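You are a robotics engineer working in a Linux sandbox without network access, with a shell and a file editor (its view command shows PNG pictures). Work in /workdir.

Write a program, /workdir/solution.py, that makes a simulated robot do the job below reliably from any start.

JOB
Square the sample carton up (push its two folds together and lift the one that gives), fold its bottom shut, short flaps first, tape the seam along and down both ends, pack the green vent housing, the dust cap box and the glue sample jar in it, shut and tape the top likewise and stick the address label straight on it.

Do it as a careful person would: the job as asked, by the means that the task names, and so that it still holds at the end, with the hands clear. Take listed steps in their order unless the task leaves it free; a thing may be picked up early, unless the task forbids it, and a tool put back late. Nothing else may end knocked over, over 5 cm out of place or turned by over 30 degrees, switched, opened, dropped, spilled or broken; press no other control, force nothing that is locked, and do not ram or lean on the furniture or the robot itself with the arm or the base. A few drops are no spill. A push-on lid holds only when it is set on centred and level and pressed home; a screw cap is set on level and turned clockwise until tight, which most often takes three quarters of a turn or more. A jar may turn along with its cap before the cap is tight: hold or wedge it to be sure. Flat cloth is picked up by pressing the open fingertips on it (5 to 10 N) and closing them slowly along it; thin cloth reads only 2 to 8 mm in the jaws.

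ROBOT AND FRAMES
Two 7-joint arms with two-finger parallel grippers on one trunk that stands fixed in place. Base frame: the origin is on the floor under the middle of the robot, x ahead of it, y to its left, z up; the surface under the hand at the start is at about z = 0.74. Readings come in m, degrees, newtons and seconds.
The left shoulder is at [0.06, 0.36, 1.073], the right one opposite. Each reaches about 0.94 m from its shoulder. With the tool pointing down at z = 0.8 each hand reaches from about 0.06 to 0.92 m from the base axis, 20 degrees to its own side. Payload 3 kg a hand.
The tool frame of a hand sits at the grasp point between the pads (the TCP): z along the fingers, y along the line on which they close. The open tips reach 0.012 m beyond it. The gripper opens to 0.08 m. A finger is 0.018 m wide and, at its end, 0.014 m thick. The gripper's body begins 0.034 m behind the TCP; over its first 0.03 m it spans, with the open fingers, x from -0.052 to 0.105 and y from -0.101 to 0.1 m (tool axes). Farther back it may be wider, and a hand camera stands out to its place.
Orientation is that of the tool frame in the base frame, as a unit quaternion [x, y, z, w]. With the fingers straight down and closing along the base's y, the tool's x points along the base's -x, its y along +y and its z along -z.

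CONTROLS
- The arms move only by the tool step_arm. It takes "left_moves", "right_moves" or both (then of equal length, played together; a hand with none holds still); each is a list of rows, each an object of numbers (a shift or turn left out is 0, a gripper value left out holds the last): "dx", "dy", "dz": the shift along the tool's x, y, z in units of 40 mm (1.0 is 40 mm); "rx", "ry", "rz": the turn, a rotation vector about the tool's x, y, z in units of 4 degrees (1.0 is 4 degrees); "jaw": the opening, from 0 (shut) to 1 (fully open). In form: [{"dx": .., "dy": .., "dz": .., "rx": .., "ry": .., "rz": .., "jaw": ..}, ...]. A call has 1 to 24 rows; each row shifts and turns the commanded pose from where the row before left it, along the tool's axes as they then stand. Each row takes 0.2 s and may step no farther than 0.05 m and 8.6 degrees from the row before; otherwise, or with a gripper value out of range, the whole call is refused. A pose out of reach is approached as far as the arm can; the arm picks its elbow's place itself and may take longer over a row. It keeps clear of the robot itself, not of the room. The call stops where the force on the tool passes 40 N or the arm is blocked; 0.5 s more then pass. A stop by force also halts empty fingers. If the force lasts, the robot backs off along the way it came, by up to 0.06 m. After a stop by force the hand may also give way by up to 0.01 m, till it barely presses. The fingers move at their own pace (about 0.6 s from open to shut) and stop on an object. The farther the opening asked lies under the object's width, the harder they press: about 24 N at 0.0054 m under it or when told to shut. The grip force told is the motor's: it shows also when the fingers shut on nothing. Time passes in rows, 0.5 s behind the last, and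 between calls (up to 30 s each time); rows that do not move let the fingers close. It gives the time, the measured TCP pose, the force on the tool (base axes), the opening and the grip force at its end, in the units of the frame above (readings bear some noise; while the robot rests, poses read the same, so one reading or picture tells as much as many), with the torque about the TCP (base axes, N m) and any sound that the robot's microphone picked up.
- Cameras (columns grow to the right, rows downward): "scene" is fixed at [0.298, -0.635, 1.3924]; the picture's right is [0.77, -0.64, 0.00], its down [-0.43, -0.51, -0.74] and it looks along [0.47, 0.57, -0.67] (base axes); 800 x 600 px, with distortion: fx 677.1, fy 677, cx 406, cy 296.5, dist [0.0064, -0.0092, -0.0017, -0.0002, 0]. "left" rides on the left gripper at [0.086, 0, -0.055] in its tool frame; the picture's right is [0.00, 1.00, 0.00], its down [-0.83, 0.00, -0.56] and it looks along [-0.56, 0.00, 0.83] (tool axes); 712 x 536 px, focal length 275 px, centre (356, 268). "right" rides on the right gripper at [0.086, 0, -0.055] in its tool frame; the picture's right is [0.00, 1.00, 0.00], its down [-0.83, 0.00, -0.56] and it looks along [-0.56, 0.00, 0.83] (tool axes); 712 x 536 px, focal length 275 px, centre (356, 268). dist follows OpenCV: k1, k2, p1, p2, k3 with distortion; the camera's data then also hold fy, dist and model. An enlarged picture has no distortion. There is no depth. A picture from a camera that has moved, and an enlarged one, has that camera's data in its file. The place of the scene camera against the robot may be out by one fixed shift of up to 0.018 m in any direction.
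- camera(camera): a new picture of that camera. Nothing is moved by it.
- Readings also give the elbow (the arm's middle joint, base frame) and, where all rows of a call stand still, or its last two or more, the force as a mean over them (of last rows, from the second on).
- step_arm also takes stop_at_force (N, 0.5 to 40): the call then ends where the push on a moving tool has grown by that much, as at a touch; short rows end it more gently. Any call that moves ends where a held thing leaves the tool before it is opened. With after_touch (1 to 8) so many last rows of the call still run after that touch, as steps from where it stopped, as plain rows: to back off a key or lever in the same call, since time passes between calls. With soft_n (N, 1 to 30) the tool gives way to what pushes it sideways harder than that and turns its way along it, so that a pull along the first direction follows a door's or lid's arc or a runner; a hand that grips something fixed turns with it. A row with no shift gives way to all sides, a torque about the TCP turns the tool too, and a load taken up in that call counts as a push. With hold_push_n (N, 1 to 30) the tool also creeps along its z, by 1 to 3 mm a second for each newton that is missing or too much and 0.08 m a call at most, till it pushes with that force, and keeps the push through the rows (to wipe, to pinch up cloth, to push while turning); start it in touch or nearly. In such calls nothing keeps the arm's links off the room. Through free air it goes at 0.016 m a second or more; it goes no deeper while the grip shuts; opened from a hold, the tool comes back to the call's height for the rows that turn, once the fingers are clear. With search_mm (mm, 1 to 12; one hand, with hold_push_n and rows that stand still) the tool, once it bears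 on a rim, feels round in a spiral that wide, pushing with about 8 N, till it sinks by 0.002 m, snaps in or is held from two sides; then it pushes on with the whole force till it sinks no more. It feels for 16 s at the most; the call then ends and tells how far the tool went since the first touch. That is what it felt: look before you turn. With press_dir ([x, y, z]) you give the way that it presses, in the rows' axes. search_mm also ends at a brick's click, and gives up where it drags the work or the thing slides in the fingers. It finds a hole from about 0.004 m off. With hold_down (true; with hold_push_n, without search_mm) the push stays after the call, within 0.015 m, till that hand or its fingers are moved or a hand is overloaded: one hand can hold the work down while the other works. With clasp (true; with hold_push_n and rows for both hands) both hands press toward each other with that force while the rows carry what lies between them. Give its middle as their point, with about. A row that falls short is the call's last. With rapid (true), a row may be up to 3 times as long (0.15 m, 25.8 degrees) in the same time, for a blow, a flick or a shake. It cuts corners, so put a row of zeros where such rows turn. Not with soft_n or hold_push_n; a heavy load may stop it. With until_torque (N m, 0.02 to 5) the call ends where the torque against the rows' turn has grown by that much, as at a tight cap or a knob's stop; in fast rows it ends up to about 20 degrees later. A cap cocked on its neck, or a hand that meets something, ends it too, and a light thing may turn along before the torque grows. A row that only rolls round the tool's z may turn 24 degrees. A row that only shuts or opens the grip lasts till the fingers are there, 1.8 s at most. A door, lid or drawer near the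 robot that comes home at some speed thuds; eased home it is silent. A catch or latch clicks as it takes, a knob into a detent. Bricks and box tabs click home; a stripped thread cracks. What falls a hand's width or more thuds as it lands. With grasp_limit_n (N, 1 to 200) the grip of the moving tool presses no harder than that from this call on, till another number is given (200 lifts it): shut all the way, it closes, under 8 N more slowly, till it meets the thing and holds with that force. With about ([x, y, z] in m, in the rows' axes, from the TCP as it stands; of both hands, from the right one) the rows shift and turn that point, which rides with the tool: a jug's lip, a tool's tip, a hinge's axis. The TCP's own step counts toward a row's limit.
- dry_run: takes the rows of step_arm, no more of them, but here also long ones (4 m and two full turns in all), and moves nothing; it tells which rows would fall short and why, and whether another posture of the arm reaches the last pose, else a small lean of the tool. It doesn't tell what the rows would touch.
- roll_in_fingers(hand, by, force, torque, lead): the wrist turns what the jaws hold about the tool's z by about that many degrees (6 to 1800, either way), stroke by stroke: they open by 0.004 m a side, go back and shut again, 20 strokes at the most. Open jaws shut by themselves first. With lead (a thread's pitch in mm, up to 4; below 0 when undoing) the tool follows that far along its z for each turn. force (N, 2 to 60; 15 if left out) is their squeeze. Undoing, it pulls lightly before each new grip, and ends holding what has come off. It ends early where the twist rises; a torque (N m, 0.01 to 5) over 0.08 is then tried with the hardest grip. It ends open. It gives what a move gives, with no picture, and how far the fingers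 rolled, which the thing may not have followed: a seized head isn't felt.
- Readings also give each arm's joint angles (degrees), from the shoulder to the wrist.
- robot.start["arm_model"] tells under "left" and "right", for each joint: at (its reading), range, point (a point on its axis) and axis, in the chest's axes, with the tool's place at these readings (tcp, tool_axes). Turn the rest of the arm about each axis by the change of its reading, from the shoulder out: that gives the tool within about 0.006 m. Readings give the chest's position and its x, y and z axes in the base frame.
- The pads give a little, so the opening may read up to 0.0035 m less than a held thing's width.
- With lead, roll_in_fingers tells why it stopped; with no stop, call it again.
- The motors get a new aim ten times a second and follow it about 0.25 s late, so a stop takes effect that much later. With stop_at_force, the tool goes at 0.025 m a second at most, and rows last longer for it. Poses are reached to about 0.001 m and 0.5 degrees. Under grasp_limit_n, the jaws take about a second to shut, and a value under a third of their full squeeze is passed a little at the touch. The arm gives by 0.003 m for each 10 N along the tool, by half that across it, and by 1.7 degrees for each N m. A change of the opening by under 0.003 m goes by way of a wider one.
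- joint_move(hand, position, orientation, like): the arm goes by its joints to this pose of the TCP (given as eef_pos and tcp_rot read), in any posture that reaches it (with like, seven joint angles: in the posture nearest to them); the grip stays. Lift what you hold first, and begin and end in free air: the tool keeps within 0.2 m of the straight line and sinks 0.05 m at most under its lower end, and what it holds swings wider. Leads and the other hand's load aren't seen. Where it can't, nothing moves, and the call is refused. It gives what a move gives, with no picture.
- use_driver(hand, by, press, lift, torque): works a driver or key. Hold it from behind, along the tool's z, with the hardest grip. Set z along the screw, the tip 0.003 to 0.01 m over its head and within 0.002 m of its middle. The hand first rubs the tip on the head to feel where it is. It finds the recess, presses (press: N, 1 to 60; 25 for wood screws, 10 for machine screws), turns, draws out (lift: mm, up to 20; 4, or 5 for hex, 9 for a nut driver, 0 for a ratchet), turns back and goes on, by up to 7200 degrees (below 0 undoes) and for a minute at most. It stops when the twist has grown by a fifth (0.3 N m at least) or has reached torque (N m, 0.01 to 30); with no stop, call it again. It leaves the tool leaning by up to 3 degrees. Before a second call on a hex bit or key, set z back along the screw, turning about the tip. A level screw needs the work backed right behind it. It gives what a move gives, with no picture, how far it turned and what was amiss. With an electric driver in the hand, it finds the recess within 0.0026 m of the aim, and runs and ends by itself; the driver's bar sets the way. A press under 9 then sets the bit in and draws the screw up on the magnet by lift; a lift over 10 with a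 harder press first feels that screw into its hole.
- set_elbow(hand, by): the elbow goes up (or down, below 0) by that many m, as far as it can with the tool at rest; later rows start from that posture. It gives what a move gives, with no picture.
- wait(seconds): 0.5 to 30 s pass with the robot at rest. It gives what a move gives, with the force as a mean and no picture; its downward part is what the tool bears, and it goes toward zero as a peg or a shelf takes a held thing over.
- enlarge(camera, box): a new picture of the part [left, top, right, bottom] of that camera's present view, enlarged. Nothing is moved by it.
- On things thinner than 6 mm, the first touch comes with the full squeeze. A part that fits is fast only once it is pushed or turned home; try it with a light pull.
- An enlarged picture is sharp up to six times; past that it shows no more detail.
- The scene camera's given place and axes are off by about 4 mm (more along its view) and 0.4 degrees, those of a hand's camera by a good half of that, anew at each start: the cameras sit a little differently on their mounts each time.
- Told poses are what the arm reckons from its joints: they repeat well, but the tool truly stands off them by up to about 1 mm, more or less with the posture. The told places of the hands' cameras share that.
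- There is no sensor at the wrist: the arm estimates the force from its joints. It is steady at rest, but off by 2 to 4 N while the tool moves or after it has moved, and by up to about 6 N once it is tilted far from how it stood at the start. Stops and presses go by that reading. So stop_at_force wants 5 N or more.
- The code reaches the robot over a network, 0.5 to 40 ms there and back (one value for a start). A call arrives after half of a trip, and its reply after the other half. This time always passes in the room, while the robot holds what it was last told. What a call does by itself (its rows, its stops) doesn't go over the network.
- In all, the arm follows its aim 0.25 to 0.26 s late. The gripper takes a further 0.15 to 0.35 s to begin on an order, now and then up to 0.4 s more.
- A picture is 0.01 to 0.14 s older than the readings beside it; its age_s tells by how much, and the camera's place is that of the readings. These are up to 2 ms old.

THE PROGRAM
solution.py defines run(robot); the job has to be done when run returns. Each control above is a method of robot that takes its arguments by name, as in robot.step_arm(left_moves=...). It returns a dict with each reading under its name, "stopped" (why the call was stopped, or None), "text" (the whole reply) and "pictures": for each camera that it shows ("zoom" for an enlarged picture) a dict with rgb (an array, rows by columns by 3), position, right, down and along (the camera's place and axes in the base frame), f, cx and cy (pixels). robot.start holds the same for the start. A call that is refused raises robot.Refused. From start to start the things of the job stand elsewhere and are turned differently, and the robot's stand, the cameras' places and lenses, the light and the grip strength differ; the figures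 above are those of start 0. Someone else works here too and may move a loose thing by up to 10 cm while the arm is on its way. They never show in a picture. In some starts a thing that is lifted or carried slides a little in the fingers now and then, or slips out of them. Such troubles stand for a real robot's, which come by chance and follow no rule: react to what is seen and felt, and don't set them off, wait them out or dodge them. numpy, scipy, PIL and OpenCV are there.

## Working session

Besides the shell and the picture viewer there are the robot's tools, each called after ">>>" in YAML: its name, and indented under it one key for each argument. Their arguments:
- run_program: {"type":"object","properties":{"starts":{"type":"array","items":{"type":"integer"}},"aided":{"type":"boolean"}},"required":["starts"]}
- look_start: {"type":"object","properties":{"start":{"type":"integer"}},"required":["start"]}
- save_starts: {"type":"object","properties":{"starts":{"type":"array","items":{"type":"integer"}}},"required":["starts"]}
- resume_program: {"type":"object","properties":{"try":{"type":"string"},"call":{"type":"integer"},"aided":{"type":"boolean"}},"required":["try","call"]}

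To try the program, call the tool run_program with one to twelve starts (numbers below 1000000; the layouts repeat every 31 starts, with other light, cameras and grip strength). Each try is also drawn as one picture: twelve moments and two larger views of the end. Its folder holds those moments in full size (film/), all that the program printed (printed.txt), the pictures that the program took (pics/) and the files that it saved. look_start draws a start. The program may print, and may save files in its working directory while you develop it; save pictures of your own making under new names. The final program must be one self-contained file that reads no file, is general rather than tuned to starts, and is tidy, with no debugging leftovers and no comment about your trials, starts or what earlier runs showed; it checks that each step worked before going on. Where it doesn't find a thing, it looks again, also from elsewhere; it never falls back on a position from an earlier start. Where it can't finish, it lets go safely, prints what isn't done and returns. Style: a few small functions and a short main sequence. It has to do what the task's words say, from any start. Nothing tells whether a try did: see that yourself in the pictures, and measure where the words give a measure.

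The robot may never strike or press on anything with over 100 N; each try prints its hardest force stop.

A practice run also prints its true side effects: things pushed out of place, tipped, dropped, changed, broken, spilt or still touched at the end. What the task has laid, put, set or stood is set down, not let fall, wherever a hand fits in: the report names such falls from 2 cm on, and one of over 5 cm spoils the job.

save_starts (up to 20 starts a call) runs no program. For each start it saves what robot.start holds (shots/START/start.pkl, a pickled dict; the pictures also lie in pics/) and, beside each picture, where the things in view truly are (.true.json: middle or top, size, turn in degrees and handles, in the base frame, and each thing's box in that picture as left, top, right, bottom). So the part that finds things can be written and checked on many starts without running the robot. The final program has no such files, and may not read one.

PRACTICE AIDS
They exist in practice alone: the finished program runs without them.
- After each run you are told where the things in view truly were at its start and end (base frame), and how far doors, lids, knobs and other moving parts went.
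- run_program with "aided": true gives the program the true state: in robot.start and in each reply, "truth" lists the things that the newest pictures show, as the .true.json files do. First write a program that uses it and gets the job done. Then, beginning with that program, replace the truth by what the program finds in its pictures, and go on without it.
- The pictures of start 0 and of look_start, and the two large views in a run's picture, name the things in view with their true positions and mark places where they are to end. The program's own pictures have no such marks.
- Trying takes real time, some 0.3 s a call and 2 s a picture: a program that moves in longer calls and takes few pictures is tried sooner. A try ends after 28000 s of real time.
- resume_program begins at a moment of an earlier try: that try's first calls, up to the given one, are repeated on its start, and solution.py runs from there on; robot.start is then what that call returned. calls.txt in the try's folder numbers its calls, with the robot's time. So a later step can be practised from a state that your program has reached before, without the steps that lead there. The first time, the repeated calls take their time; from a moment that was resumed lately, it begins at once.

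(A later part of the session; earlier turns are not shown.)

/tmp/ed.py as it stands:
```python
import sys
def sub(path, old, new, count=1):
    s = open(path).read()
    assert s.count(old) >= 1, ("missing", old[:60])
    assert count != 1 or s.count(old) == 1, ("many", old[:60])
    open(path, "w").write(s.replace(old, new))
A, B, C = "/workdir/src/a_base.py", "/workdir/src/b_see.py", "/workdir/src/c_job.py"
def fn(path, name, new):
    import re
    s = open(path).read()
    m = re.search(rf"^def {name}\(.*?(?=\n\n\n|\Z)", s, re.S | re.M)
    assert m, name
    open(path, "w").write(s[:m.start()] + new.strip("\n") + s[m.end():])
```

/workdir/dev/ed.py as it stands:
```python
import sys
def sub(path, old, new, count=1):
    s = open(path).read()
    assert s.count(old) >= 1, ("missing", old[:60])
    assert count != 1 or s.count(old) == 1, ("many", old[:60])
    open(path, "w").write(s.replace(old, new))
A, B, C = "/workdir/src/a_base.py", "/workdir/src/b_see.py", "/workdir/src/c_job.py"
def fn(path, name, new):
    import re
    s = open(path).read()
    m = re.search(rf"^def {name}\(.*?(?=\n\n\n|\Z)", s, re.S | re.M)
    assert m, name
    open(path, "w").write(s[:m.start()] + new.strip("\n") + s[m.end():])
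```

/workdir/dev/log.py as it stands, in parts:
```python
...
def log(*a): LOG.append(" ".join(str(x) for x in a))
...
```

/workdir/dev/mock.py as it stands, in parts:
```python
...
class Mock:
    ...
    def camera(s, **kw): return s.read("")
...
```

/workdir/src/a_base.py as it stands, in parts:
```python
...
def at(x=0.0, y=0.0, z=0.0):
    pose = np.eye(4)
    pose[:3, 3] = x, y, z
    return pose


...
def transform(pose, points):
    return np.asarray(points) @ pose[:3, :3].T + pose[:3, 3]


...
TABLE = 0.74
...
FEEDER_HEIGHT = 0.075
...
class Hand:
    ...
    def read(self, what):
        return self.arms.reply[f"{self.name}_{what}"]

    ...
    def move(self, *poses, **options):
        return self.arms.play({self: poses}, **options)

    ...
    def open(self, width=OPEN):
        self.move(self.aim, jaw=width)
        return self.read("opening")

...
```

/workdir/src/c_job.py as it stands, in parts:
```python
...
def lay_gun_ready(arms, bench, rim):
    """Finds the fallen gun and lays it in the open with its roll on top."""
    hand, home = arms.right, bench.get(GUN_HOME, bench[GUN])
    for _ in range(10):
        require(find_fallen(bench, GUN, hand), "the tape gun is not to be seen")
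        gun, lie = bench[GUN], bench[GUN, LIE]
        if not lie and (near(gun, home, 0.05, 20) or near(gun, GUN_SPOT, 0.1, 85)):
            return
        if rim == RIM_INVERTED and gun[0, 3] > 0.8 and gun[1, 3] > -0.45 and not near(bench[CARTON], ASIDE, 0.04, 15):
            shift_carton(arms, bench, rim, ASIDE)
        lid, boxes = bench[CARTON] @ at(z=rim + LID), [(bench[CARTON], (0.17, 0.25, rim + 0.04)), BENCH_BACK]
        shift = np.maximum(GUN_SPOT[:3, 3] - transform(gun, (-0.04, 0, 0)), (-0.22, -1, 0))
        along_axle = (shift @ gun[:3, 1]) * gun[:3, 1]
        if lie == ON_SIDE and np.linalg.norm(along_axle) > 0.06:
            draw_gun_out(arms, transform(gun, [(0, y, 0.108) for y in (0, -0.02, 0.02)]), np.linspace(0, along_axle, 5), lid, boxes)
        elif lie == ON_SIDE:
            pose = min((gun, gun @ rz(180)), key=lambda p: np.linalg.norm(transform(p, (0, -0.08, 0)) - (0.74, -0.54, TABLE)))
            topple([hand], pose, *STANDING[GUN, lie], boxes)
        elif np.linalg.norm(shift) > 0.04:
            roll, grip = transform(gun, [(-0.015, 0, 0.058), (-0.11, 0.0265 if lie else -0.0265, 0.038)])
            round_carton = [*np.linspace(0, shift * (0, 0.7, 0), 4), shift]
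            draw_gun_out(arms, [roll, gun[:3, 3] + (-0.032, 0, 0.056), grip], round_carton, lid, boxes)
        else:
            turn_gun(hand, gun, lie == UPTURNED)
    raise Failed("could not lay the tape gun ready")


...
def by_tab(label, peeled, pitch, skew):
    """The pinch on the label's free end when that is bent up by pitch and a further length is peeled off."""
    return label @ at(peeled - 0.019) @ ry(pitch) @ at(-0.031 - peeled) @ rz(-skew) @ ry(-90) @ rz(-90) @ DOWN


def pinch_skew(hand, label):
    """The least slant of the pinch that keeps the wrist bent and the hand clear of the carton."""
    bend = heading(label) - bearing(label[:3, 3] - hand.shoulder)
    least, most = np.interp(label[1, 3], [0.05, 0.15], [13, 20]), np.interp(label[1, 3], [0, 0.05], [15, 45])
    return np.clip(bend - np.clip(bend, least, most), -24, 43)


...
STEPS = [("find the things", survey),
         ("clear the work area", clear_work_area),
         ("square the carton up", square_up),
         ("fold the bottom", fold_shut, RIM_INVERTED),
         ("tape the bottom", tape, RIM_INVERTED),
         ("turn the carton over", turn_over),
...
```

```bash
cd /workdir && python3 - <<'E'
exec(open('/workdir/dev/ed.py').read())
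sub(C,'''transform(gun, [(0, y, 0.108) for y in (0, -0.02, 0.02)]), np.linspace''','''transform(gun, [(0, 0, 0.108)]), np.linspace''')
E
cat dev/x_over.py; sed -n 17,34p dev/log.py | cut -c1-260; cat sm
```

```text
_ci = carry_in; PLAN = {}
def carry_in(arms, bench, name):
    if not PLAN:
        rng = np.random.default_rng(int(arms.robot.start["pictures"]["left"]["rgb"].sum() % 100000))
        PLAN.update({"": 0, list(GOODS)[rng.integers(3)]: int(rng.integers(2, 12))})
    if name in PLAN: DROPS["over"] = [PLAN.pop(name)]; log("   DROPS", name, DROPS)
    _ci(arms, bench, name)
DROPS, LASTR = {}, [None]   # function name -> list of row counts (while holding) after which the jaws are opened; None skips a carry
def fault(robot, kw):
    f, names = sys._getframe(1), []
    while f: names.append(f.f_code.co_name); f = f.f_back
    if "carry_in" in names and not {"travel", "pick_up", "set_aside"} & set(names): names.append("over")
    key = next((k for k in DROPS if k in names and DROPS[k]), None); hs = [h for h in ("left", "right") if h + "_moves" in kw]
    if not key or len(hs) > 1 or not LASTR[0] or key == "carry_in" and ("set_aside" in names or "pick_up" in names): return
    h = hs[0]; rows = kw[h + "_moves"]
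    if not (LASTR[0][h + "_gripper_force"] > 8 and LASTR[0][h + "_opening"] > .012): return
    k = DROPS[key][0]
    if k >= len(rows): DROPS[key][0] -= len(rows); return
    DROPS[key].pop(0); rows = rows[:k] + [{**r, "jaw": LASTR[0][h + "_opening"] / .08 + .12} for r in (rows[k:] + [{}] * 3)[:3]]
    robot.step_arm(**{h + "_moves": rows[:24]}); COUNT[0] += 1
    return {**robot.step_arm(**{h + "_moves": [{"jaw": 0.0}]}), "stopped": f"injected drop in row {k}"}
class Spy:
    def __init__(s, robot): s._r = robot; s.start = robot.start; s.Refused = robot.Refused; s.take(robot.start)
    def take(s, r):
        FRESH.clear(); FRESH.update({t["name"].replace("sample carton ", ""): t for t in r.get("truth", [])}); TRUTH.update(FRESH)
#!/usr/bin/env python3
# sm RUN : one-screen summary of each try of that run
import sys, glob, re
for D in sorted(glob.glob(f'/workdir/runs/{sys.argv[1]}*')):
    L = open(D + '/log.txt').read().split('\n') if glob.glob(D + '/log.txt') else []; n = ''; out = []; big = (0, '')
    for l in L:
        if l.startswith('#'):
            n = l.split()[0]
            for f in re.findall(r' F(-?\d+),(-?\d+),(-?\d+)', l): big = max(big, (round(sum(int(x) ** 2 for x in f) ** .5), n + l.split()[2].split('<')[0]))
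        m = re.match(r'   see (.*?) (\d\.\d\d) (.*)', l)
        if m:
            e = re.search(r'(?:err|off) (-?\d+),(-?\d+)', l)
            if float(m[2]) < .68 or e and max(abs(int(e[1])), abs(int(e[2]))) > 5: out.append(n + l[2:])
        elif re.search(r'TROUBLE|FALLEN|NOT INSIDE|JOINT|FAILED|CRASH|Error|see flap ([0-7]\d?|8[01])\.|see tape (?!100,100,100)', l) or l.startswith('   !') and not re.search(r'heard: (rip(, )?|snap)+$', l): out.append(n + ' ' + l.strip()[:170])
    print(D.split('/')[-1], 'calls', n, 'grip', re.findall(r' g (\d+)', '\n'.join(L))[:1], 'maxF', big, 'snaps', re.findall(r'! (\d+ \w+).*snap', '\n'.join(L)), open(D + '/printed.txt').read()[:300])
    for o in out[:14]: print('   ', o)
```

```bash
cd /workdir && ./mk see dev/x_over.py
```

```text
(no output)
```

>>> run_program:
  starts: [227,228,229,230,231,232,233,234]
  aided: true

```text
start 227: the program ran to its end; ended at 811 s after 377 calls; force stops 1, the hardest at 40 N; side effects: none; picture: runs/092_start227/film.png
truly, at the start (base frame, m): sample carton middle [0.73, -0.14, 0.742], turned -90.0 degrees; green vent housing middle [0.597, 0.074, 0.755], turned 50.0 degrees; sample carton inside top [0.685, -0.14, 0.823], turned -90.0 degrees; dust cap box middle [0.662, 0.222, 0.758], turned -145.0 degrees; glue sample jar middle [0.755, 0.127, 0.762], turned 84.0 degrees; address label middle [0.86, 0.11, 0.815], turned -90.0 degrees; sample carton back bottom flap middle [0.639, -0.3, 0.751], turned to 0.0 degrees (shut 90.0, open 0.0); sample carton right bottom flap middle [0.643, -0.34, 0.745], turned to -0.0 degrees (shut 90.0, open 0.0); sample carton front bottom flap middle [0.639, -0.14, 0.742], turned to 0.0 degrees (shut 90.0, open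 0.0); sample carton back wall middle [0.73, -0.3, 0.751], turned to 178.0 degrees (shut 90.0, open 0.0); sample carton right wall middle [0.73, -0.34, 0.745], turned to 2.0 degrees (shut 90.0, open 0.0); sample carton left bottom flap middle [0.643, -0.1, 0.748], turned to 0.0 degrees (shut 90.0, open 0.0); sample carton left wall middle [0.73, -0.1, 0.748], turned to 2.0 degrees (shut 90.0, open 0.0); sample carton back top flap middle [0.821, -0.3, 0.751], turned to 0.0 degrees (shut 90.0, open 0.0); sample carton right top flap middle [0.817, -0.34, 0.745], turned to -0.0 degrees (shut 90.0, open 0.0); sample carton front top flap middle [0.821, -0.14, 0.742], turned to 0.0 degrees (shut 90.0, open 0.0)
truly, at the end (base frame, m): sample carton middle [0.614, -0.24, 0.792], turned 158.0 degrees; address label middle [0.86, 0.11, 0.815], turned -90.0 degrees; red tape gun middle [0.763, -0.559, 0.769], turned 12.0 degrees; sample carton front top flap middle [0.629, -0.202, 0.843], turned to 90.2 degrees (shut 90.0, open 0.0)
truly, parts that move: sample carton back bottom flap turns from 90 (shut) to 0 (open) degrees: 0 at the start, 0 to 90.3 on the way, 90.1 at the end; sample carton right bottom flap turns from 90 (shut) to 0 (open) degrees: -0 at the start, -8 to 148.7 on the way, 89.8 at the end; sample carton front bottom flap turns from 90 (shut) to 0 (open) degrees: 0 at the start, 0 to 90.3 on the way, 90 at the end; sample carton back wall turns from 90 (shut) to 0 (open) degrees: 178 at the start, 49.4 to 178 on the way, 90.7 at the end; sample carton right wall turns from 90 (shut) to 0 (open) degrees: 2 at the start, 2 to 130.6 on the way, 89.3 at the end; sample carton left bottom flap turns from 90 (shut) to 0 (open) degrees: 0 at the start, -7.8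 to 146.2 on the way, 89.8 at the end; sample carton left wall turns from 90 (shut) to 0 (open) degrees: 2 at the start, 2 to 130.6 on the way, 89.3 at the end; sample carton back top flap turns from 90 (shut) to 0 (open) degrees: 0 at the start, -86.4 to 90.3 on the way, 90.3 at the end
Trouble: stopped in row 23 (left hand): the held thing left the tool; the commanded pose is now the measured one.
Trouble: injected drop in row 2.
Stopped: stopped in row 2 (left hand): the force on the tool passed its limit at 40 N (the readings are from after the stop); the commanded pose is now the measured one. Not done: stick the label on.

start 228: the program ran to its end; ended at 952 s after 449 calls; force stops 0; side effects: none; picture: runs/092_start228/film.png
truly, at the start (base frame, m): sample carton middle [0.73, -0.29, 0.742], turned -90.0 degrees; green vent housing middle [0.737, -0.111, 0.755], turned 19.0 degrees; sample carton inside top [0.685, -0.29, 0.823], turned -90.0 degrees; dust cap box middle [0.759, 0.005, 0.758], turned -79.0 degrees; glue sample jar middle [0.621, 0.072, 0.762], turned -156.0 degrees; address label middle [0.86, -0.04, 0.815], turned -90.0 degrees; sample carton front bottom flap middle [0.639, -0.29, 0.742], turned to 0.0 degrees (shut 90.0, open 0.0); sample carton left bottom flap middle [0.643, -0.25, 0.748], turned to 0.0 degrees (shut 90.0, open 0.0); sample carton back bottom flap middle [0.639, -0.45, 0.751], turned to 0.0 degrees (shut 90.0, open 0.0); sample carton right bottom flap middle [0.643, -0.49, 0.745], turned to -0.0 degrees (shut 90.0, open 0.0); sample carton left wall middle [0.73, -0.25, 0.748], turned to 2.0 degrees (shut 90.0, open 0.0); sample carton back wall middle [0.73, -0.45, 0.751], turned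 to 178.0 degrees (shut 90.0, open 0.0); sample carton right wall middle [0.73, -0.49, 0.745], turned to 2.0 degrees (shut 90.0, open 0.0); sample carton left top flap middle [0.817, -0.25, 0.748], turned to 0.0 degrees (shut 90.0, open 0.0); sample carton front top flap middle [0.821, -0.29, 0.742], turned to 0.0 degrees (shut 90.0, open 0.0); sample carton back top flap middle [0.821, -0.45, 0.751], turned to 0.0 degrees (shut 90.0, open 0.0)
truly, at the end (base frame, m): sample carton middle [0.611, -0.239, 0.792], turned 158.0 degrees; address label middle [0.636, -0.121, 0.845], turned -111.0 degrees; red tape gun middle [0.768, -0.707, 0.769], turned 10.0 degrees; sample carton front top flap middle [0.626, -0.201, 0.843], turned to 90.1 degrees (shut 90.0, open 0.0)
truly, parts that move: sample carton front bottom flap turns from 90 (shut) to 0 (open) degrees: 0 at the start, 0 to 90.3 on the way, 90 at the end; sample carton left bottom flap turns from 90 (shut) to 0 (open) degrees: 0 at the start, -7.7 to 144.9 on the way, 89.7 at the end; sample carton back bottom flap turns from 90 (shut) to 0 (open) degrees: 0 at the start, 0 to 90.3 on the way, 90 at the end; sample carton right bottom flap turns from 90 (shut) to 0 (open) degrees: -0 at the start, -7.9 to 145.6 on the way, 89.7 at the end; sample carton left wall turns from 90 (shut) to 0 (open) degrees: 2 at the start, 2 to 131.1 on the way, 89.5 at the end; sample carton back wall turns from 90 (shut) to 0 (open) degrees: 178 at the start, 48.9 to 178 on the way, 90.5 at the end; sample carton right wall turns from 90 (shut) to 0 (open) degrees: 2 at the start, 2 to 131.1 on the way, 89.5 at the end; sample carton left top flap turns from 90 (shut) to 0 (open) degrees: 0 at the start, -7.8 to 150 on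 the way, 90.3 at the end
Trouble: injected drop in row 4.
Trouble: stopped in row 2 (left hand): the held thing left the tool; the commanded pose is now the measured one.
Trouble: could not grasp the glue jar in the carton.
Trouble: a pose is out of reach.

start 229: the program ran to its end; ended at 950 s after 456 calls; force stops 0; side effects: none; picture: runs/092_start229/film.png
truly, at the start (base frame, m): green vent housing middle [0.618, 0.028, 0.755], turned 47.0 degrees; sample carton inside top [0.685, -0.24, 0.823], turned -90.0 degrees; dust cap box middle [0.704, -0.077, 0.758], turned 6.0 degrees; glue sample jar middle [0.797, 0.133, 0.762], turned 37.0 degrees; address label middle [0.86, 0.01, 0.815], turned -90.0 degrees; sample carton back bottom flap middle [0.639, -0.4, 0.751], turned to 0.0 degrees (shut 90.0, open 0.0); sample carton front bottom flap middle [0.639, -0.24, 0.742], turned to 0.0 degrees (shut 90.0, open 0.0); sample carton left bottom flap middle [0.642, -0.2, 0.748], turned to 0.0 degrees (shut 90.0, open 0.0); sample carton right bottom flap middle [0.642, -0.44, 0.745], turned to -0.0 degrees (shut 90.0, open 0.0); label feeder middle [0.886, 0.01, 0.777], turned -90.0 degrees; sample carton back wall middle [0.73, -0.4, 0.751], turned to 178.0 degrees (shut 90.0, open 0.0); sample carton left wall middle [0.73, -0.2, 0.748], turned to 2.0 degrees (shut 90.0, open 0.0); sample carton right wall middle [0.73, -0.441, 0.745], turned to 2.0 degrees (shut 90.0, open 0.0)
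truly, at the end (base frame, m): sample carton middle [0.614, -0.24, 0.792], turned 159.0 degrees; address label middle [0.632, -0.12, 0.845], turned -111.0 degrees; red tape gun middle [0.765, -0.657, 0.769], turned 11.0 degrees; sample carton front top flap middle [0.628, -0.202, 0.843], turned to 90.2 degrees (shut 90.0, open 0.0)
truly, parts that move: sample carton back bottom flap turns from 90 (shut) to 0 (open) degrees: 0 at the start, 0 to 90.3 on the way, 90 at the end; sample carton front bottom flap turns from 90 (shut) to 0 (open) degrees: 0 at the start, 0 to 90.3 on the way, 90 at the end; sample carton left bottom flap turns from 90 (shut) to 0 (open) degrees: 0 at the start, -7.7 to 147.8 on the way, 89.7 at the end; sample carton right bottom flap turns from 90 (shut) to 0 (open) degrees: -0 at the start, -8.1 to 147.7 on the way, 89.7 at the end; sample carton back wall turns from 90 (shut) to 0 (open) degrees: 178 at the start, 48.4 to 178 on the way, 90.5 at the end; sample carton left wall turns from 90 (shut) to 0 (open) degrees: 2 at the start, 2 to 131.6 on the way, 89.5 at the end; sample carton right wall turns from 90 (shut) to 0 (open) degrees: 2 at the start, 2 to 131.6 on the way, 89.5 at the end; sample carton back top flap turns from 90 (shut) to 0 (open) degrees: 0 at the start, -87.8 to 90.3 on the way, 90.3 at the end
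Trouble: stopped in row 7 (left hand): the held thing left the tool; the commanded pose is now the measured one.
Trouble: the tape gun is not in the fingers.
Trouble: stopped in row 1 (right hand): the held thing left the tool; the commanded pose is now the measured one.
Trouble: injected drop in row 9.

start 230: the program ran to its end; ended at 869 s after 394 calls; force stops 0; side effects: lab caps was dropped, not set down; dust cap box was let fall 6 cm into its place; picture: runs/092_start230/film.png
truly, at the start (base frame, m): green vent housing middle [0.6, -0.129, 0.755], turned 168.0 degrees; sample carton inside top [0.685, -0.29, 0.823], turned -90.0 degrees; dust cap box middle [0.758, 0.014, 0.758], turned -143.0 degrees; glue sample jar middle [0.713, -0.133, 0.762], turned -180.0 degrees; address label middle [0.86, -0.04, 0.815], turned -90.0 degrees; sample carton back bottom flap middle [0.639, -0.45, 0.751], turned to 0.0 degrees (shut 90.0, open 0.0); sample carton front bottom flap middle [0.639, -0.29, 0.742], turned to 0.0 degrees (shut 90.0, open 0.0); sample carton right bottom flap middle [0.643, -0.49, 0.745], turned to -0.0 degrees (shut 90.0, open 0.0); sample carton left bottom flap middle [0.643, -0.25, 0.748], turned to 0.0 degrees (shut 90.0, open 0.0)
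truly, at the end (base frame, m): sample carton middle [0.614, -0.235, 0.792], turned 160.0 degrees; address label middle [0.641, -0.121, 0.845], turned -110.0 degrees; red tape gun middle [0.762, -0.714, 0.769], turned 10.0 degrees; sample carton front top flap middle [0.628, -0.196, 0.843], turned to 90.2 degrees (shut 90.0, open 0.0)
truly, parts that move: sample carton back bottom flap turns from 90 (shut) to 0 (open) degrees: 0 at the start, -0.9 to 90.3 on the way, 90 at the end; sample carton front bottom flap turns from 90 (shut) to 0 (open) degrees: 0 at the start, -0.6 to 90.3 on the way, 90 at the end; sample carton right bottom flap turns from 90 (shut) to 0 (open) degrees: -0 at the start, -7.5 to 149.7 on the way, 89.7 at the end; sample carton left bottom flap turns from 90 (shut) to 0 (open) degrees: 0 at the start, -7.9 to 143 on the way, 89.7 at the end; sample carton back wall turns from 90 (shut) to 0 (open) degrees: 178 at the start, 48.4 to 178 on the way, 90.4 at the end; sample carton left wall turns from 90 (shut) to 0 (open) degrees: 2 at the start, 2 to 131.6 on the way, 89.6 at the end; sample carton right wall turns from 90 (shut) to 0 (open) degrees: 2 at the start, 2 to 131.6 on the way, 89.6 at the end; sample carton back top flap turns from 90 (shut) to 0 (open) degrees: 0 at the start, -85.3 to 90.3 on the way, 90.3 at the end
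Trouble: injected drop in row 1.

start 231: the program ran to its end; ended at 827 s after 378 calls; force stops 0; side effects: lab jar was dropped, not set down; glue sample jar was let fall 17 cm into its place; picture: runs/092_start231/film.png
truly, at the start (base frame, m): sample carton middle [0.664, -0.089, 0.742], turned -83.0 degrees; green vent housing middle [0.681, 0.118, 0.755], turned 88.0 degrees; sample carton inside top [0.619, -0.095, 0.823], turned -83.0 degrees; dust cap box middle [0.737, 0.254, 0.758], turned -112.0 degrees; glue sample jar middle [0.632, 0.301, 0.762], turned 67.0 degrees; address label middle [0.86, 0.194, 0.815], turned -66.0 degrees; sample carton back wall middle [0.683, -0.248, 0.751], turned to 178.0 degrees (shut 90.0, open 0.0); sample carton back bottom flap middle [0.593, -0.259, 0.751], turned to 0.0 degrees (shut 90.0, open 0.0); sample carton back top flap middle [0.774, -0.237, 0.751], turned to 0.0 degrees (shut 90.0, open 0.0); sample carton front bottom flap middle [0.573, -0.101, 0.742], turned to 0.0 degrees (shut 90.0, open 0.0); sample carton left wall middle [0.659, -0.049, 0.748], turned to 2.0 degrees (shut 90.0, open 0.0); sample carton left bottom flap middle [0.572, -0.06, 0.748], turned to 0.0 degrees (shut 90.0, open 0.0); sample carton front top flap middle [0.754, -0.078, 0.742], turned to 0.0 degrees (shut 90.0, open 0.0); sample carton left top flap middle [0.745, -0.039, 0.748], turned to 0.0 degrees (shut 90.0, open 0.0); red tape gun middle [0.814, -0.513, 0.769], turned 13.0 degrees; leaflet middle [1.048, -0.161, 0.873], turned -93.0 degrees
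truly, at the end (base frame, m): sample carton middle [0.612, -0.238, 0.792], turned 159.0 degrees; address label middle [0.636, -0.12, 0.845], turned -111.0 degrees; sample carton front top flap middle [0.626, -0.2, 0.843], turned to 90.1 degrees (shut 90.0, open 0.0); red tape gun middle [0.825, -0.505, 0.769], turned 14.0 degrees
truly, parts that move: sample carton back wall turns from 90 (shut) to 0 (open) degrees: 178 at the start, 48.6 to 178 on the way, 90.5 at the end; sample carton back bottom flap turns from 90 (shut) to 0 (open) degrees: 0 at the start, 0 to 90.3 on the way, 90 at the end; sample carton back top flap turns from 90 (shut) to 0 (open) degrees: 0 at the start, -87.1 to 90.3 on the way, 90.3 at the end; sample carton front bottom flap turns from 90 (shut) to 0 (open) degrees: 0 at the start, 0 to 90.3 on the way, 90 at the end; sample carton left wall turns from 90 (shut) to 0 (open) degrees: 2 at the start, 2 to 131.4 on the way, 89.5 at the end; sample carton left bottom flap turns from 90 (shut) to 0 (open) degrees: 0 at the start, -7.4 to 146.8 on the way, 89.7 at the end; sample carton front top flap turns from 90 (shut) to 0 (open) degrees: 0 at the start, -87.2 to 90.3 on the way, 90.1 at the end; sample carton left top flap turns from 90 (shut) to 0 (open) degrees: 0 at the start, -7.6 to 147.7 on the way, 90 at the end
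Trouble: injected drop in row 6.

start 232: the program ran to its end; ended at 824 s after 380 calls; force stops 0; side effects: lab jar was dropped, not set down; glue sample jar was let fall 8 cm into its place; picture: runs/092_start232/film.png
truly, at the start (base frame, m): sample carton middle [0.715, -0.238, 0.742], turned -76.0 degrees; green vent housing middle [0.609, 0.006, 0.755], turned -51.0 degrees; sample carton inside top [0.672, -0.248, 0.823], turned -76.0 degrees; dust cap box middle [0.738, -0.023, 0.758], turned -156.0 degrees; glue sample jar middle [0.693, 0.252, 0.762], turned 154.0 degrees; address label middle [0.892, -0.007, 0.815], turned -117.0 degrees; sample carton front bottom flap middle [0.627, -0.26, 0.742], turned to 0.0 degrees (shut 90.0, open 0.0); sample carton left bottom flap middle [0.621, -0.22, 0.748], turned to 0.0 degrees (shut 90.0, open 0.0); sample carton back bottom flap middle [0.665, -0.415, 0.751], turned to 0.0 degrees (shut 90.0, open 0.0); sample carton left wall middle [0.706, -0.199, 0.748], turned to 2.0 degrees (shut 90.0, open 0.0); sample carton back wall middle [0.753, -0.393, 0.751], turned to 178.0 degrees (shut 90.0, open 0.0); sample carton right bottom flap middle [0.678, -0.453, 0.745], turned to -0.0 degrees (shut 90.0, open 0.0); sample carton right wall middle [0.763, -0.432, 0.745], turned to 2.0 degrees (shut 90.0, open 0.0); sample carton front top flap middle [0.804, -0.216, 0.742], turned to 0.0 degrees (shut 90.0, open 0.0); sample carton left top flap middle [0.791, -0.178, 0.748], turned to 0.0 degrees (shut 90.0, open 0.0); sample carton back top flap middle [0.842, -0.371, 0.751], turned to 0.0 degrees (shut 90.0, open 0.0)
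truly, at the end (base frame, m): sample carton middle [0.617, -0.237, 0.792], turned 159.0 degrees; address label middle [0.638, -0.119, 0.845], turned -111.0 degrees; red tape gun middle [0.769, -0.621, 0.769], turned 20.0 degrees; sample carton front top flap middle [0.631, -0.199, 0.843], turned to 90.2 degrees (shut 90.0, open 0.0)
truly, parts that move: sample carton front bottom flap turns from 90 (shut) to 0 (open) degrees: 0 at the start, 0 to 90.3 on the way, 90 at the end; sample carton left bottom flap turns from 90 (shut) to 0 (open) degrees: 0 at the start, -7.7 to 146.5 on the way, 89.7 at the end; sample carton back bottom flap turns from 90 (shut) to 0 (open) degrees: 0 at the start, 0 to 90.3 on the way, 90 at the end; sample carton left wall turns from 90 (shut) to 0 (open) degrees: 2 at the start, 2 to 130.5 on the way, 89.6 at the end; sample carton back wall turns from 90 (shut) to 0 (open) degrees: 178 at the start, 49.5 to 178 on the way, 90.4 at the end; sample carton right bottom flap turns from 90 (shut) to 0 (open) degrees: -0 at the start, -8.2 to 146.9 on the way, 89.7 at the end; sample carton right wall turns from 90 (shut) to 0 (open) degrees: 2 at the start, 2 to 130.5 on the way, 89.6 at the end; sample carton front top flap turns from 90 (shut) to 0 (open) degrees: 0 at the start, -87.1 to 90.4 on the way, 90.2 at the end
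Trouble: injected drop in row 9.

start 233: the program ran to its end; ended at 856 s after 399 calls; force stops 0; side effects: lab caps was dropped, not set down; dust cap box was let fall 11 cm into its place; picture: runs/092_start233/film.png
truly, at the start (base frame, m): sample carton middle [0.715, -0.34, 0.742], turned -78.0 degrees; green vent housing middle [0.674, -0.029, 0.755], turned -16.0 degrees; sample carton inside top [0.672, -0.35, 0.823], turned -78.0 degrees; dust cap box middle [0.627, 0.077, 0.758], turned -161.0 degrees; glue sample jar middle [0.669, -0.133, 0.762], turned 110.0 degrees; address label middle [0.879, -0.038, 0.815], turned -81.0 degrees; sample carton left bottom flap middle [0.621, -0.319, 0.748], turned to 0.0 degrees (shut 90.0, open 0.0); sample carton front bottom flap middle [0.626, -0.359, 0.742], turned to 0.0 degrees (shut 90.0, open 0.0); label feeder middle [0.905, -0.033, 0.777], turned -81.0 degrees; sample carton back bottom flap middle [0.659, -0.516, 0.751], turned to 0.0 degrees (shut 90.0, open 0.0); sample carton left wall middle [0.707, -0.301, 0.748], turned to 2.0 degrees (shut 90.0, open 0.0); sample carton right bottom flap middle [0.671, -0.554, 0.745], turned to -0.0 degrees (shut 90.0, open 0.0); sample carton back wall middle [0.749, -0.497, 0.751], turned to 178.0 degrees (shut 90.0, open 0.0); sample carton right wall middle [0.757, -0.536, 0.745], turned to 2.0 degrees (shut 90.0, open 0.0); sample carton left top flap middle [0.792, -0.283, 0.748], turned to 0.0 degrees (shut 90.0, open 0.0)
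truly, at the end (base frame, m): sample carton middle [0.615, -0.237, 0.792], turned 160.0 degrees; address label middle [0.638, -0.117, 0.845], turned -110.0 degrees; sample carton front top flap middle [0.629, -0.199, 0.843], turned to 90.1 degrees (shut 90.0, open 0.0)
truly, parts that move: sample carton left bottom flap turns from 90 (shut) to 0 (open) degrees: 0 at the start, -7.7 to 146.3 on the way, 89.7 at the end; sample carton front bottom flap turns from 90 (shut) to 0 (open) degrees: 0 at the start, 0 to 90.3 on the way, 90 at the end; sample carton back bottom flap turns from 90 (shut) to 0 (open) degrees: 0 at the start, 0 to 90.3 on the way, 90 at the end; sample carton left wall turns from 90 (shut) to 0 (open) degrees: 2 at the start, 2 to 133.2 on the way, 89.6 at the end; sample carton right bottom flap turns from 90 (shut) to 0 (open) degrees: -0 at the start, -8 to 147.2 on the way, 89.7 at the end; sample carton back wall turns from 90 (shut) to 0 (open) degrees: 178 at the start, 46.8 to 178 on the way, 90.4 at the end; sample carton right wall turns from 90 (shut) to 0 (open) degrees: 2 at the start, 2 to 133.2 on the way, 89.6 at the end; sample carton left top flap turns from 90 (shut) to 0 (open) degrees: 0 at the start, -8 to 149.8 on the way, 90.2 at the end
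Trouble: injected drop in row 8.

start 234: the program ran to its end; ended at 822 s after 379 calls; force stops 0; side effects: lab caps was dropped, not set down; dust cap box was let fall 14 cm into its place; glue sample jar was let fall 3 cm into its place; picture: runs/092_start234/film.png
truly, at the start (base frame, m): sample carton middle [0.687, -0.195, 0.742], turned -98.0 degrees; green vent housing middle [0.57, 0.078, 0.755], turned -88.0 degrees; sample carton inside top [0.643, -0.189, 0.823], turned -98.0 degrees; dust cap box middle [0.677, 0.144, 0.758], turned -1.0 degrees; glue sample jar middle [0.888, -0.112, 0.762], turned -27.0 degrees; address label middle [0.89, 0.083, 0.815], turned -110.0 degrees; sample carton back bottom flap middle [0.574, -0.341, 0.751], turned to 0.0 degrees (shut 90.0, open 0.0); sample carton back wall middle [0.665, -0.354, 0.751], turned to 178.0 degrees (shut 90.0, open 0.0); sample carton right bottom flap middle [0.573, -0.381, 0.745], turned to -0.0 degrees (shut 90.0, open 0.0); sample carton front bottom flap middle [0.597, -0.182, 0.742], turned to 0.0 degrees (shut 90.0, open 0.0); sample carton right wall middle [0.659, -0.394, 0.745], turned to 2.0 degrees (shut 90.0, open 0.0); sample carton left bottom flap middle [0.606, -0.143, 0.748], turned to 0.0 degrees (shut 90.0, open 0.0); sample carton left wall middle [0.693, -0.156, 0.748], turned to 2.0 degrees (shut 90.0, open 0.0); sample carton back top flap middle [0.755, -0.367, 0.751], turned to 0.0 degrees (shut 90.0, open 0.0); sample carton right top flap middle [0.746, -0.406, 0.745], turned to -0.0 degrees (shut 90.0, open 0.0); sample carton front top flap middle [0.778, -0.208, 0.742], turned to 0.0 degrees (shut 90.0, open 0.0)
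truly, at the end (base frame, m): sample carton middle [0.613, -0.243, 0.792], turned 157.0 degrees; address label middle [0.636, -0.124, 0.845], turned -113.0 degrees; red tape gun middle [0.779, -0.657, 0.769], turned -16.0 degrees; sample carton front top flap middle [0.628, -0.205, 0.843], turned to 90.2 degrees (shut 90.0, open 0.0)
truly, parts that move: sample carton back bottom flap turns from 90 (shut) to 0 (open) degrees: 0 at the start, 0 to 90.3 on the way, 90 at the end; sample carton back wall turns from 90 (shut) to 0 (open) degrees: 178 at the start, 48.4 to 178 on the way, 91 at the end; sample carton right bottom flap turns from 90 (shut) to 0 (open) degrees: -0 at the start, -7.8 to 147.3 on the way, 89.7 at the end; sample carton front bottom flap turns from 90 (shut) to 0 (open) degrees: 0 at the start, 0 to 90.3 on the way, 90 at the end; sample carton right wall turns from 90 (shut) to 0 (open) degrees: 2 at the start, 2 to 131.6 on the way, 89 at the end; sample carton left bottom flap turns from 90 (shut) to 0 (open) degrees: 0 at the start, -7.8 to 145.4 on the way, 89.7 at the end; sample carton left wall turns from 90 (shut) to 0 (open) degrees: 2 at the start, 2 to 131.6 on the way, 89 at the end; sample carton back top flap turns from 90 (shut) to 0 (open) degrees: 0 at the start, -85.4 to 90.3 on the way, 90.3 at the end
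Trouble: stopped in row 8 (left hand): the held thing left the tool; the commanded pose is now the measured one.
Trouble: injected drop in row 2.
The dust cap box stays where it fell in the carton.
```

```bash
cd /workdir; for D in runs/092*; do echo $D; awk '/^#/{n=$1} /DROPS|TROUBLE|FALLEN|NOT INSIDE|^   inside|FAILED|CRASH|see tape [0-9]/{print "  " n, $0}' $D/log.txt | sed 's/  */ /g' | cut -c1-150; grep -v Trouble $D/printed.txt; done
```

```text
runs/092_start227
 #14 TROUBLE stopped in row 23 (left hand): the held thing left the tool; the commanded pose is now the measured one
 #29 FALLEN glue jar True None at 601,342,740,-4 true 601,342,762,-145 tilt 0
 #157 see tape 100,100,98
 #212 inside vent housing at 571,-143,746,70 true 572,-144,762,-110 tilt 0 rel -9,75
 #238 inside dust cap box at 660,-139,746,70 true 659,-139,762,70 tilt 0 rel 25,-7
 #238 DROPS glue jar {'over': [2]}
 #249 TROUBLE injected drop in row 2
 #265 FALLEN glue jar False None at 603,327,740,0 true 628,-207,767,-19 tilt 87
 #267 inside glue jar at 631,-201,746,1 true 628,-207,767,-19 tilt 87 rel -43,-1
 #278 inside glue jar at 626,-206,746,12 true 624,-212,766,-18 tilt 87 rel -50,2
 #356 see tape 100,100,100
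 #370 FAILED ['peel_label', 'move', '_play', 'play', 'require'] stopped in row 2 (left hand): the force on the tool passed its limit at 40 N (the read
Stopped: stopped in row 2 (left hand): the force on the tool passed its limit at 40 N (the readings are from after the stop); the commanded pose is now the measured one. Not done: stick the label on.
runs/092_start228
 #155 see tape 100,100,98
 #211 inside vent housing at 570,-146,746,75 true 571,-147,762,-105 tilt 0 rel -12,76
 #237 inside dust cap box at 658,-140,746,-110 true 659,-140,762,-110 tilt 0 rel 24,-5
 #237 DROPS glue jar {'over': [4]}
 #249 TROUBLE injected drop in row 4
 #265 FALLEN glue jar False None at 603,204,740,0 true 654,-118,802,-29 tilt 0
 #267 inside glue jar at 662,-103,746,10 true 654,-118,802,-29 tilt 0 rel 60,3
 #272 TROUBLE stopped in row 2 (left hand): the held thing left the tool; the commanded pose is now the measured one
 #287 FALLEN glue jar False None at 662,-103,746,10 true 653,-122,802,-14 tilt 0
 #289 inside glue jar at 663,-108,746,4 true 653,-122,802,-14 tilt 0 rel 55,1
 #293 TROUBLE could not grasp the glue jar in the carton
 #308 FALLEN glue jar False None at 663,-108,746,4 true 649,-141,802,-43 tilt 0
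 #310 inside glue jar at 652,-129,746,7 true 649,-141,802,-43 tilt 0 rel 32,4
 #321 inside glue jar at 638,-187,746,-1 true 635,-199,773,-35 tilt 58 rel -28,-3
 #326 TROUBLE a pose is out of reach
 #409 see tape 100,100,100
runs/092_start229
 #29 TROUBLE stopped in row 7 (left hand): the held thing left the tool; the commanded pose is now the measured one
 #44 FALLEN dust cap box True upturned at 702,-79,740,7 true 701,-77,758,7 tilt 0
 #125 TROUBLE the tape gun is not in the fingers
 #144 FALLEN tape gun True None at 777,-660,740,10 true 744,-677,769,10 tilt 0
 #158 TROUBLE stopped in row 1 (right hand): the held thing left the tool; the commanded pose is now the measured one
 #216 see tape 100,100,100
 #246 DROPS vent housing {'over': [9]}
 #260 TROUBLE injected drop in row 9
 #275 FALLEN vent housing True upturned at 639,-167,740,72 true 641,-169,759,-110 tilt 0
 #277 inside vent housing at 645,-168,746,70 true 641,-169,759,-110 tilt 0 rel -7,-2
 #295 inside vent housing at 570,-143,746,75 true 570,-145,762,-106 tilt 0 rel -10,76
 #321 inside dust cap box at 659,-140,746,70 true 658,-140,762,70 tilt 0 rel 24,-6
 #339 inside glue jar at 626,-204,746,-12 true 625,-205,766,-65 tilt 0 rel -48,3
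 #417 see tape 100,100,100
runs/092_start230
 #157 see tape 100,100,97
 #211 inside vent housing at 568,-147,746,76 true 569,-148,762,-105 tilt 0 rel -14,77
 #211 DROPS dust cap box {'over': [11]}
 #225 TROUBLE injected drop in row 1
 #240 FALLEN dust cap box True None at 646,-170,740,70 true 645,-169,762,70 tilt 0
 #242 inside dust cap box at 645,-168,746,70 true 645,-169,762,70 tilt 0 rel -8,-3
 #261 inside dust cap box at 658,-140,746,69 true 659,-141,762,69 tilt 0 rel 23,-5
 #278 inside glue jar at 624,-202,746,11 true 624,-204,766,67 tilt 0 rel -47,6
 #356 see tape 99,100,100
runs/092_start231
 #120 see tape 100,100,97
 #176 inside vent housing at 571,-145,746,76 true 570,-146,762,-104 tilt 0 rel -11,75
 #221 inside dust cap box at 659,-139,746,-110 true 658,-139,762,-110 tilt 0 rel 24,-6
 #221 DROPS glue jar {'over': [6]}
 #232 TROUBLE injected drop in row 6
 #247 FALLEN glue jar False None at 632,301,740,1 true 618,-211,766,161 tilt 87
 #249 inside glue jar at 621,-210,740,-120 true 618,-211,766,161 tilt 87 rel -55,5
 #260 inside glue jar at 620,-209,740,-114 true 619,-210,766,159 tilt 87 rel -55,7
 #338 see tape 100,100,100
runs/092_start232
 #141 see tape 100,100,100
 #197 inside vent housing at 570,-146,746,79 true 571,-147,762,78 tilt 0 rel -12,75
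 #223 inside dust cap box at 658,-142,746,-110 true 658,-141,762,-110 tilt 0 rel 21,-6
 #223 DROPS glue jar {'over': [9]}
 #234 TROUBLE injected drop in row 9
 #249 FALLEN glue jar False None at 694,249,740,0 true 639,-172,802,-76 tilt 0
 #251 inside glue jar at 648,-172,746,-10 true 639,-172,802,-76 tilt 0 rel -10,-7
 #262 inside glue jar at 621,-206,746,-3 true 620,-208,766,-72 tilt 0 rel -52,7
 #340 see tape 100,100,100
runs/092_start233
 #161 see tape 100,100,100
 #215 inside vent housing at 571,-148,746,76 true 571,-148,762,76 tilt 0 rel -14,73
 #215 DROPS dust cap box {'over': [8]}
 #227 TROUBLE injected drop in row 8
 #242 FALLEN dust cap box True None at 642,-171,740,-109 true 641,-169,762,-109 tilt 0
 #244 inside dust cap box at 642,-170,746,-110 true 641,-169,762,-109 tilt 0 rel -11,0
 #263 inside dust cap box at 659,-140,746,-110 true 658,-139,762,-110 tilt 0 rel 24,-6
 #281 inside glue jar at 625,-203,746,1 true 624,-203,766,-4 tilt 0 rel -47,4
 #359 see tape 99,100,100
runs/092_start234
 #135 see tape 100,100,99
 #191 inside vent housing at 571,-147,746,73 true 571,-148,762,73 tilt 0 rel -13,74
 #191 DROPS dust cap box {'over': [2]}
 #200 TROUBLE stopped in row 8 (left hand): the held thing left the tool; the commanded pose is now the measured one
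 #215 FALLEN dust cap box True None at 680,151,740,8 true 680,153,758,8 tilt 0
 #226 TROUBLE injected drop in row 2
 #242 FALLEN dust cap box True upturned at 629,-196,740,80 true 622,-195,792,-116 tilt 118
 #244 inside dust cap box at 617,-205,746,156 true 622,-195,792,-116 tilt 118 rel -52,11
 #261 inside glue jar at 630,-178,746,-2 true 630,-180,766,101 tilt 0 rel -23,8
 #339 see tape 100,100,100
The dust cap box stays where it fell in the carton.
```

```bash
cd /workdir && D=runs/092_start227 Q='s/zzz//' W=250 ./lg 357 376 | sed 's/| c.*//' ; ls runs/092_start227/film | tail -4; ls runs/092_start227/pics | tail -24 | tr '\n' ' '; for s in 10 41 72 103 134 165 196; do ls -d runs/*_start$s 2>/dev/null; done | tr '\n' ' '
```

```text
#359 782s travel L[588,-50,1117] e0,0,0 F-3,0,-2 q(26,12,11,100,7,54,-32) R[587,-277,1116] e-1,1,-1 F0,2,0 q(-18,-9,22,124,21,58,-70) 
   see carton 0.86 off 1,-2,0.1
#362 786s travel R[523,-560,1061] e3,0,1 F0,-1,-1 q(-31,-7,7,128,1,59,-70) 
   JOINT_MOVE 363 right -17,-7,-6,128,-1,59,-68
#364 790s travel L[824,130,961] e1,-1,0 F0,0,-1 q(16,42,0,78,7,40,-19) 
   see label 0.92 at 862,109,-0 err 2,-1,-0
#366 794s travel L[783,109,827] e-1,-1,-2 F-4,1,-3 o39.8 q(60,70,-56,98,-27,-21,-7) 
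#367 796s peel_label L[817,110,834] e0,0,1 F-3,1,-3 o39.8 q(52,69,-50,89,-30,-17,-9) 
#368 798s open L[817,110,834] e0,0,1 F-3,1,-4 o7.0 q(52,69,-50,89,-30,-17,-9) 
#369 799s grip L[816,110,834] e-1,0,1 F-6,1,-3 o0.4 q(52,69,-50,89,-31,-17,-9) 
   ! 370 peel_label stopped in row 2 (left hand): the force on the tool passed its limit at 40 N (the readings are from after the stop); the commanded pose is now the measured one
#370 800s peel_label L[817,110,833] e0,0,0 F-4,-1,-2 o0.4 q(51,68,-49,89,-32,-16,-9) 
FAILED ['peel_label', 'move', '_play', 'play', 'require'] stopped in row 2 (left hand): the force on the tool passed its limit at 40 N (the readings are from after the stop); the commanded pose is now the measured one
#371 801s open L[817,109,833] e0,-1,0 F-4,-1,-3 o20.3 q(51,68,-49,89,-32,-16,-9) 
#372 803s rise L[817,110,1040] e0,-1,0 F-3,0,-1 o20.3 q(41,36,-31,95,-42,2,-26) 
#373 804s open R[520,-560,1060] e0,0,0 F1,2,-2 q(-17,-7,-6,128,-1,59,-68) 
#374 804s rise R[520,-560,1060] e0,0,0 F1,2,-1 q(-17,-7,-6,128,-1,59,-68) 
#375 808s travel L[522,520,1062] e2,0,2 F1,0,-1 o20.3 q(10,-10,-28,130,-6,59,-60) 
   JOINT_MOVE 376 left -14,-10,-5,131,-1,58,-64
08_434s.png
09_608s.png
10_715s.png
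11_811s.png
327_right.json 327_right.png 343_left.json 343_left.png 344_right.json 344_right.png 352_left.json 352_left.png 353_right.json 353_right.png 360_right.json 360_right.png 362_right.json 362_right.png 407_left.json 407_left.png 408_right.json 408_right.png 410_left.json 410_left.png 411_right.json 411_right.png 415_left.json 415_left.png runs/047_start41 runs/081_start165 runs/083_start196 
```

```bash
cd /workdir && python3 - <<'E'
import glob,re
rows=[]
for D in sorted(glob.glob('runs/0[6-9]*')):
    if not glob.glob(D+'/log.txt'): continue
    L=open(D+'/log.txt').read().split('\n')
    for i,l in enumerate(L):
        if 'grip<peel_label' in l:
            see=[k for k in L[:i] if 'see label' in k]
            nx=next(k for k in L[i+1:] if k[0]=='#')
            f=lambda k:re.search(r'L\[.*?q\([^)]*\)',k)[0]
            rows.append((int(D.split('start')[1])%31,D[5:].replace('_start','s'),see[-1][17:] if see else '',f(l),re.search(r'q\([^)]*\)',nx)[0]))
seen={}
for r in sorted(rows):
    if seen.get(r[0],0)<1 or r[0]==10: print(*r)
    seen[r[0]]=seen.get(r[0],0)+1
print(seen)
E
```

```text
0 086s217  at 888,159,12 err 0,-1,0 L[845,150,836] e0,0,2 F0,-1,4 o0.2 q(48,68,-49,83,-40,-3,5) q(19,53,-7,70,-32,24,-36)
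1 079s156  at 890,71,-12 err 1,0,0 L[847,80,834] e0,0,1 F-1,2,-2 o0.3 q(44,70,-43,76,-37,-11,-14) q(18,60,2,59,-32,25,-56)
2 079s157  at 893,-11,33 err 1,-2,0 L[856,-35,834] e0,0,0 F1,-2,-1 o7.8 q(46,86,-51,53,-20,-12,10) q(46,86,-51,53,-20,-12,10)
3 079s158  at 915,66,-6 err 0,2,0 L[870,70,832] e0,0,-2 F-6,5,-2 o0.4 q(36,71,-33,66,-37,-6,-18) q(16,70,8,42,-30,32,-59)
4 079s159  at 862,58,0 err 2,-2,0 L[817,58,832] e-1,0,-2 F-3,2,0 o0.5 q(53,70,-50,82,-42,-10,5) q(21,54,-1,69,-35,22,-41)
5 079s160  at 867,175,-10 err 1,-1,1 L[824,182,834] e0,0,0 F-1,2,1 o8.0 q(54,73,-60,91,-37,-15,-2) q(54,73,-60,92,-37,-15,-2)
6 081s161  at 861,60,0 err 1,0,0 L[816,61,834] e-1,1,0 F-2,0,0 o0.4 q(52,69,-49,81,-49,-10,10) q(19,54,2,69,-39,23,-39)
7 081s162  at 907,105,-31 err 0,0,-0 L[870,128,836] e1,0,2 F1,0,6 o0.3 q(42,75,-50,73,-34,-17,-22) q(18,61,-1,59,-40,22,-63)
10 081s165  at 860,109,0 err 0,-1,0 L[816,110,834] e0,1,0 F1,4,-2 o0.2 q(54,71,-55,87,-42,-17,6) q(14,50,4,76,-42,19,-40)
10 083s196  at 861,108,-0 err 1,-2,-0 L[817,108,834] e1,1,0 F-2,1,2 o0.3 q(53,72,-57,84,-49,-17,14) q(12,51,7,75,-44,20,-39)
10 092s227  at 862,109,-0 err 2,-1,-0 L[816,110,834] e-1,0,1 F-6,1,-3 o0.4 q(52,69,-50,89,-31,-17,-9) q(51,68,-49,89,-32,-16,-9)
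11 092s228  at 860,-41,-0 err 0,-1,-0 L[816,-41,834] e0,0,1 F-7,-2,-3 o0.4 q(47,71,-36,70,-27,-10,-17) q(22,64,8,54,-28,23,-50)
12 081s167  at 859,9,0 err -1,-1,0 L[815,9,837] e0,0,4 F2,1,3 o0.3 q(51,69,-44,75,-48,-6,8) q(21,58,5,63,-37,25,-40)
13 083s199  at 861,-40,-0 err 1,0,-0 L[817,-40,835] e1,0,1 F1,2,2 o0.3 q(42,70,-32,63,-61,-6,12) q(17,66,18,52,-42,26,-44)
14 092s231  at 861,193,24 err 1,-1,-0 L[820,175,834] e0,0,0 F2,-1,0 o0.5 q(52,64,-49,90,-42,6,13) q(25,48,-17,79,-30,26,-24)
15 092s232  at 893,-8,-28 err 1,-1,-0 L[853,12,835] e0,0,1 F-1,-1,2 o0.3 q(43,74,-38,66,-29,-7,-31) q(26,74,-2,35,-25,34,-69)
16 092s233  at 880,-38,9 err 1,0,0 L[835,-46,834] e-1,-1,0 F-2,-1,2 o0.4 q(43,75,-33,62,-26,-8,-14) q(21,70,11,44,-25,24,-49)
17 083s172  at 890,83,-20 err 1,-1,0 L[849,99,834] e1,1,0 F0,2,-4 o0.4 q(47,72,-49,77,-40,-12,-10) q(20,59,-2,61,-38,25,-55)
19 083s174  at 860,10,0 err 0,0,0 L[815,9,834] e0,-1,1 F-1,0,0 o0.3 q(45,66,-35,71,-69,-1,20) q(18,59,10,61,-42,27,-38)
27 079s151  at 868,117,-5 err 0,0,0 L[824,120,834] e0,-1,0 F2,-1,1 o8.0 q(52,71,-56,84,-48,-15,10) q(52,72,-56,84,-48,-15,10)
28 079s152  at 891,182,1 err 0,1,-0 L[846,181,834] e0,0,1 F1,1,-2 o0.5 q(46,70,-53,82,-53,-11,12) q(12,52,0,71,-41,24,-41)
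29 079s153  at 860,59,0 err 0,-1,0 L[815,59,834] e-1,0,0 F-2,0,0 o0.3 q(53,69,-50,82,-45,-10,6) q(21,54,0,70,-35,22,-41)
30 086s216  at 887,101,10 err 2,0,-0 L[843,92,834] e0,0,0 F1,0,-2 o0.3 q(50,69,-46,79,-32,1,-3) q(25,58,-10,63,-25,27,-38)
{0: 1, 1: 4, 2: 2, 3: 4, 4: 2, 5: 2, 6: 3, 7: 2, 10: 3, 11: 1, 12: 3, 13: 2, 14: 1, 15: 1, 16: 1, 17: 2, 19: 2, 27: 2, 28: 2, 29: 2, 30: 1}
```

```bash
cd /workdir && sed -n '368,372p' runs/092_start227/calls.txt | cut -c1-300; cat > dev/x_peel.py <<'E'
def probe(arms, bench):
    hand = arms.left
    label = at(.862, .109, TABLE + FEEDER_HEIGHT); skew = pinch_skew(hand, label)
    label = at(z=-.001) @ hand.aim @ np.linalg.inv(by_tab(at(), 0, 35, skew)); log("label", label.round(4).tolist(), skew)
    try:
        for pitch in (35, 38, 41, 44, 47, 50):
            hand.move(by_tab(label, 0, pitch, skew), hold=2)
            if np.linalg.norm(hand.read("force")) > 18: break
    except Failed as e: log(e)
    log(arms.reply["text"])
    arms.robot.camera(camera="left"); arms.robot.camera(camera="scene"); arms.robot.enlarge(camera="scene", box=[180, 80, 480, 305])
STEPS[9] = ("stick the label on", probe)
E
./rs 092_start227 @369 9 see dev/x_peel.py
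```

```text
368 797.6 s step_arm
369 798.9 s step_arm
370 799.8 s step_arm
371 800.7 s step_arm
372 803.0 s step_arm
runs/092_start227 call 369
```

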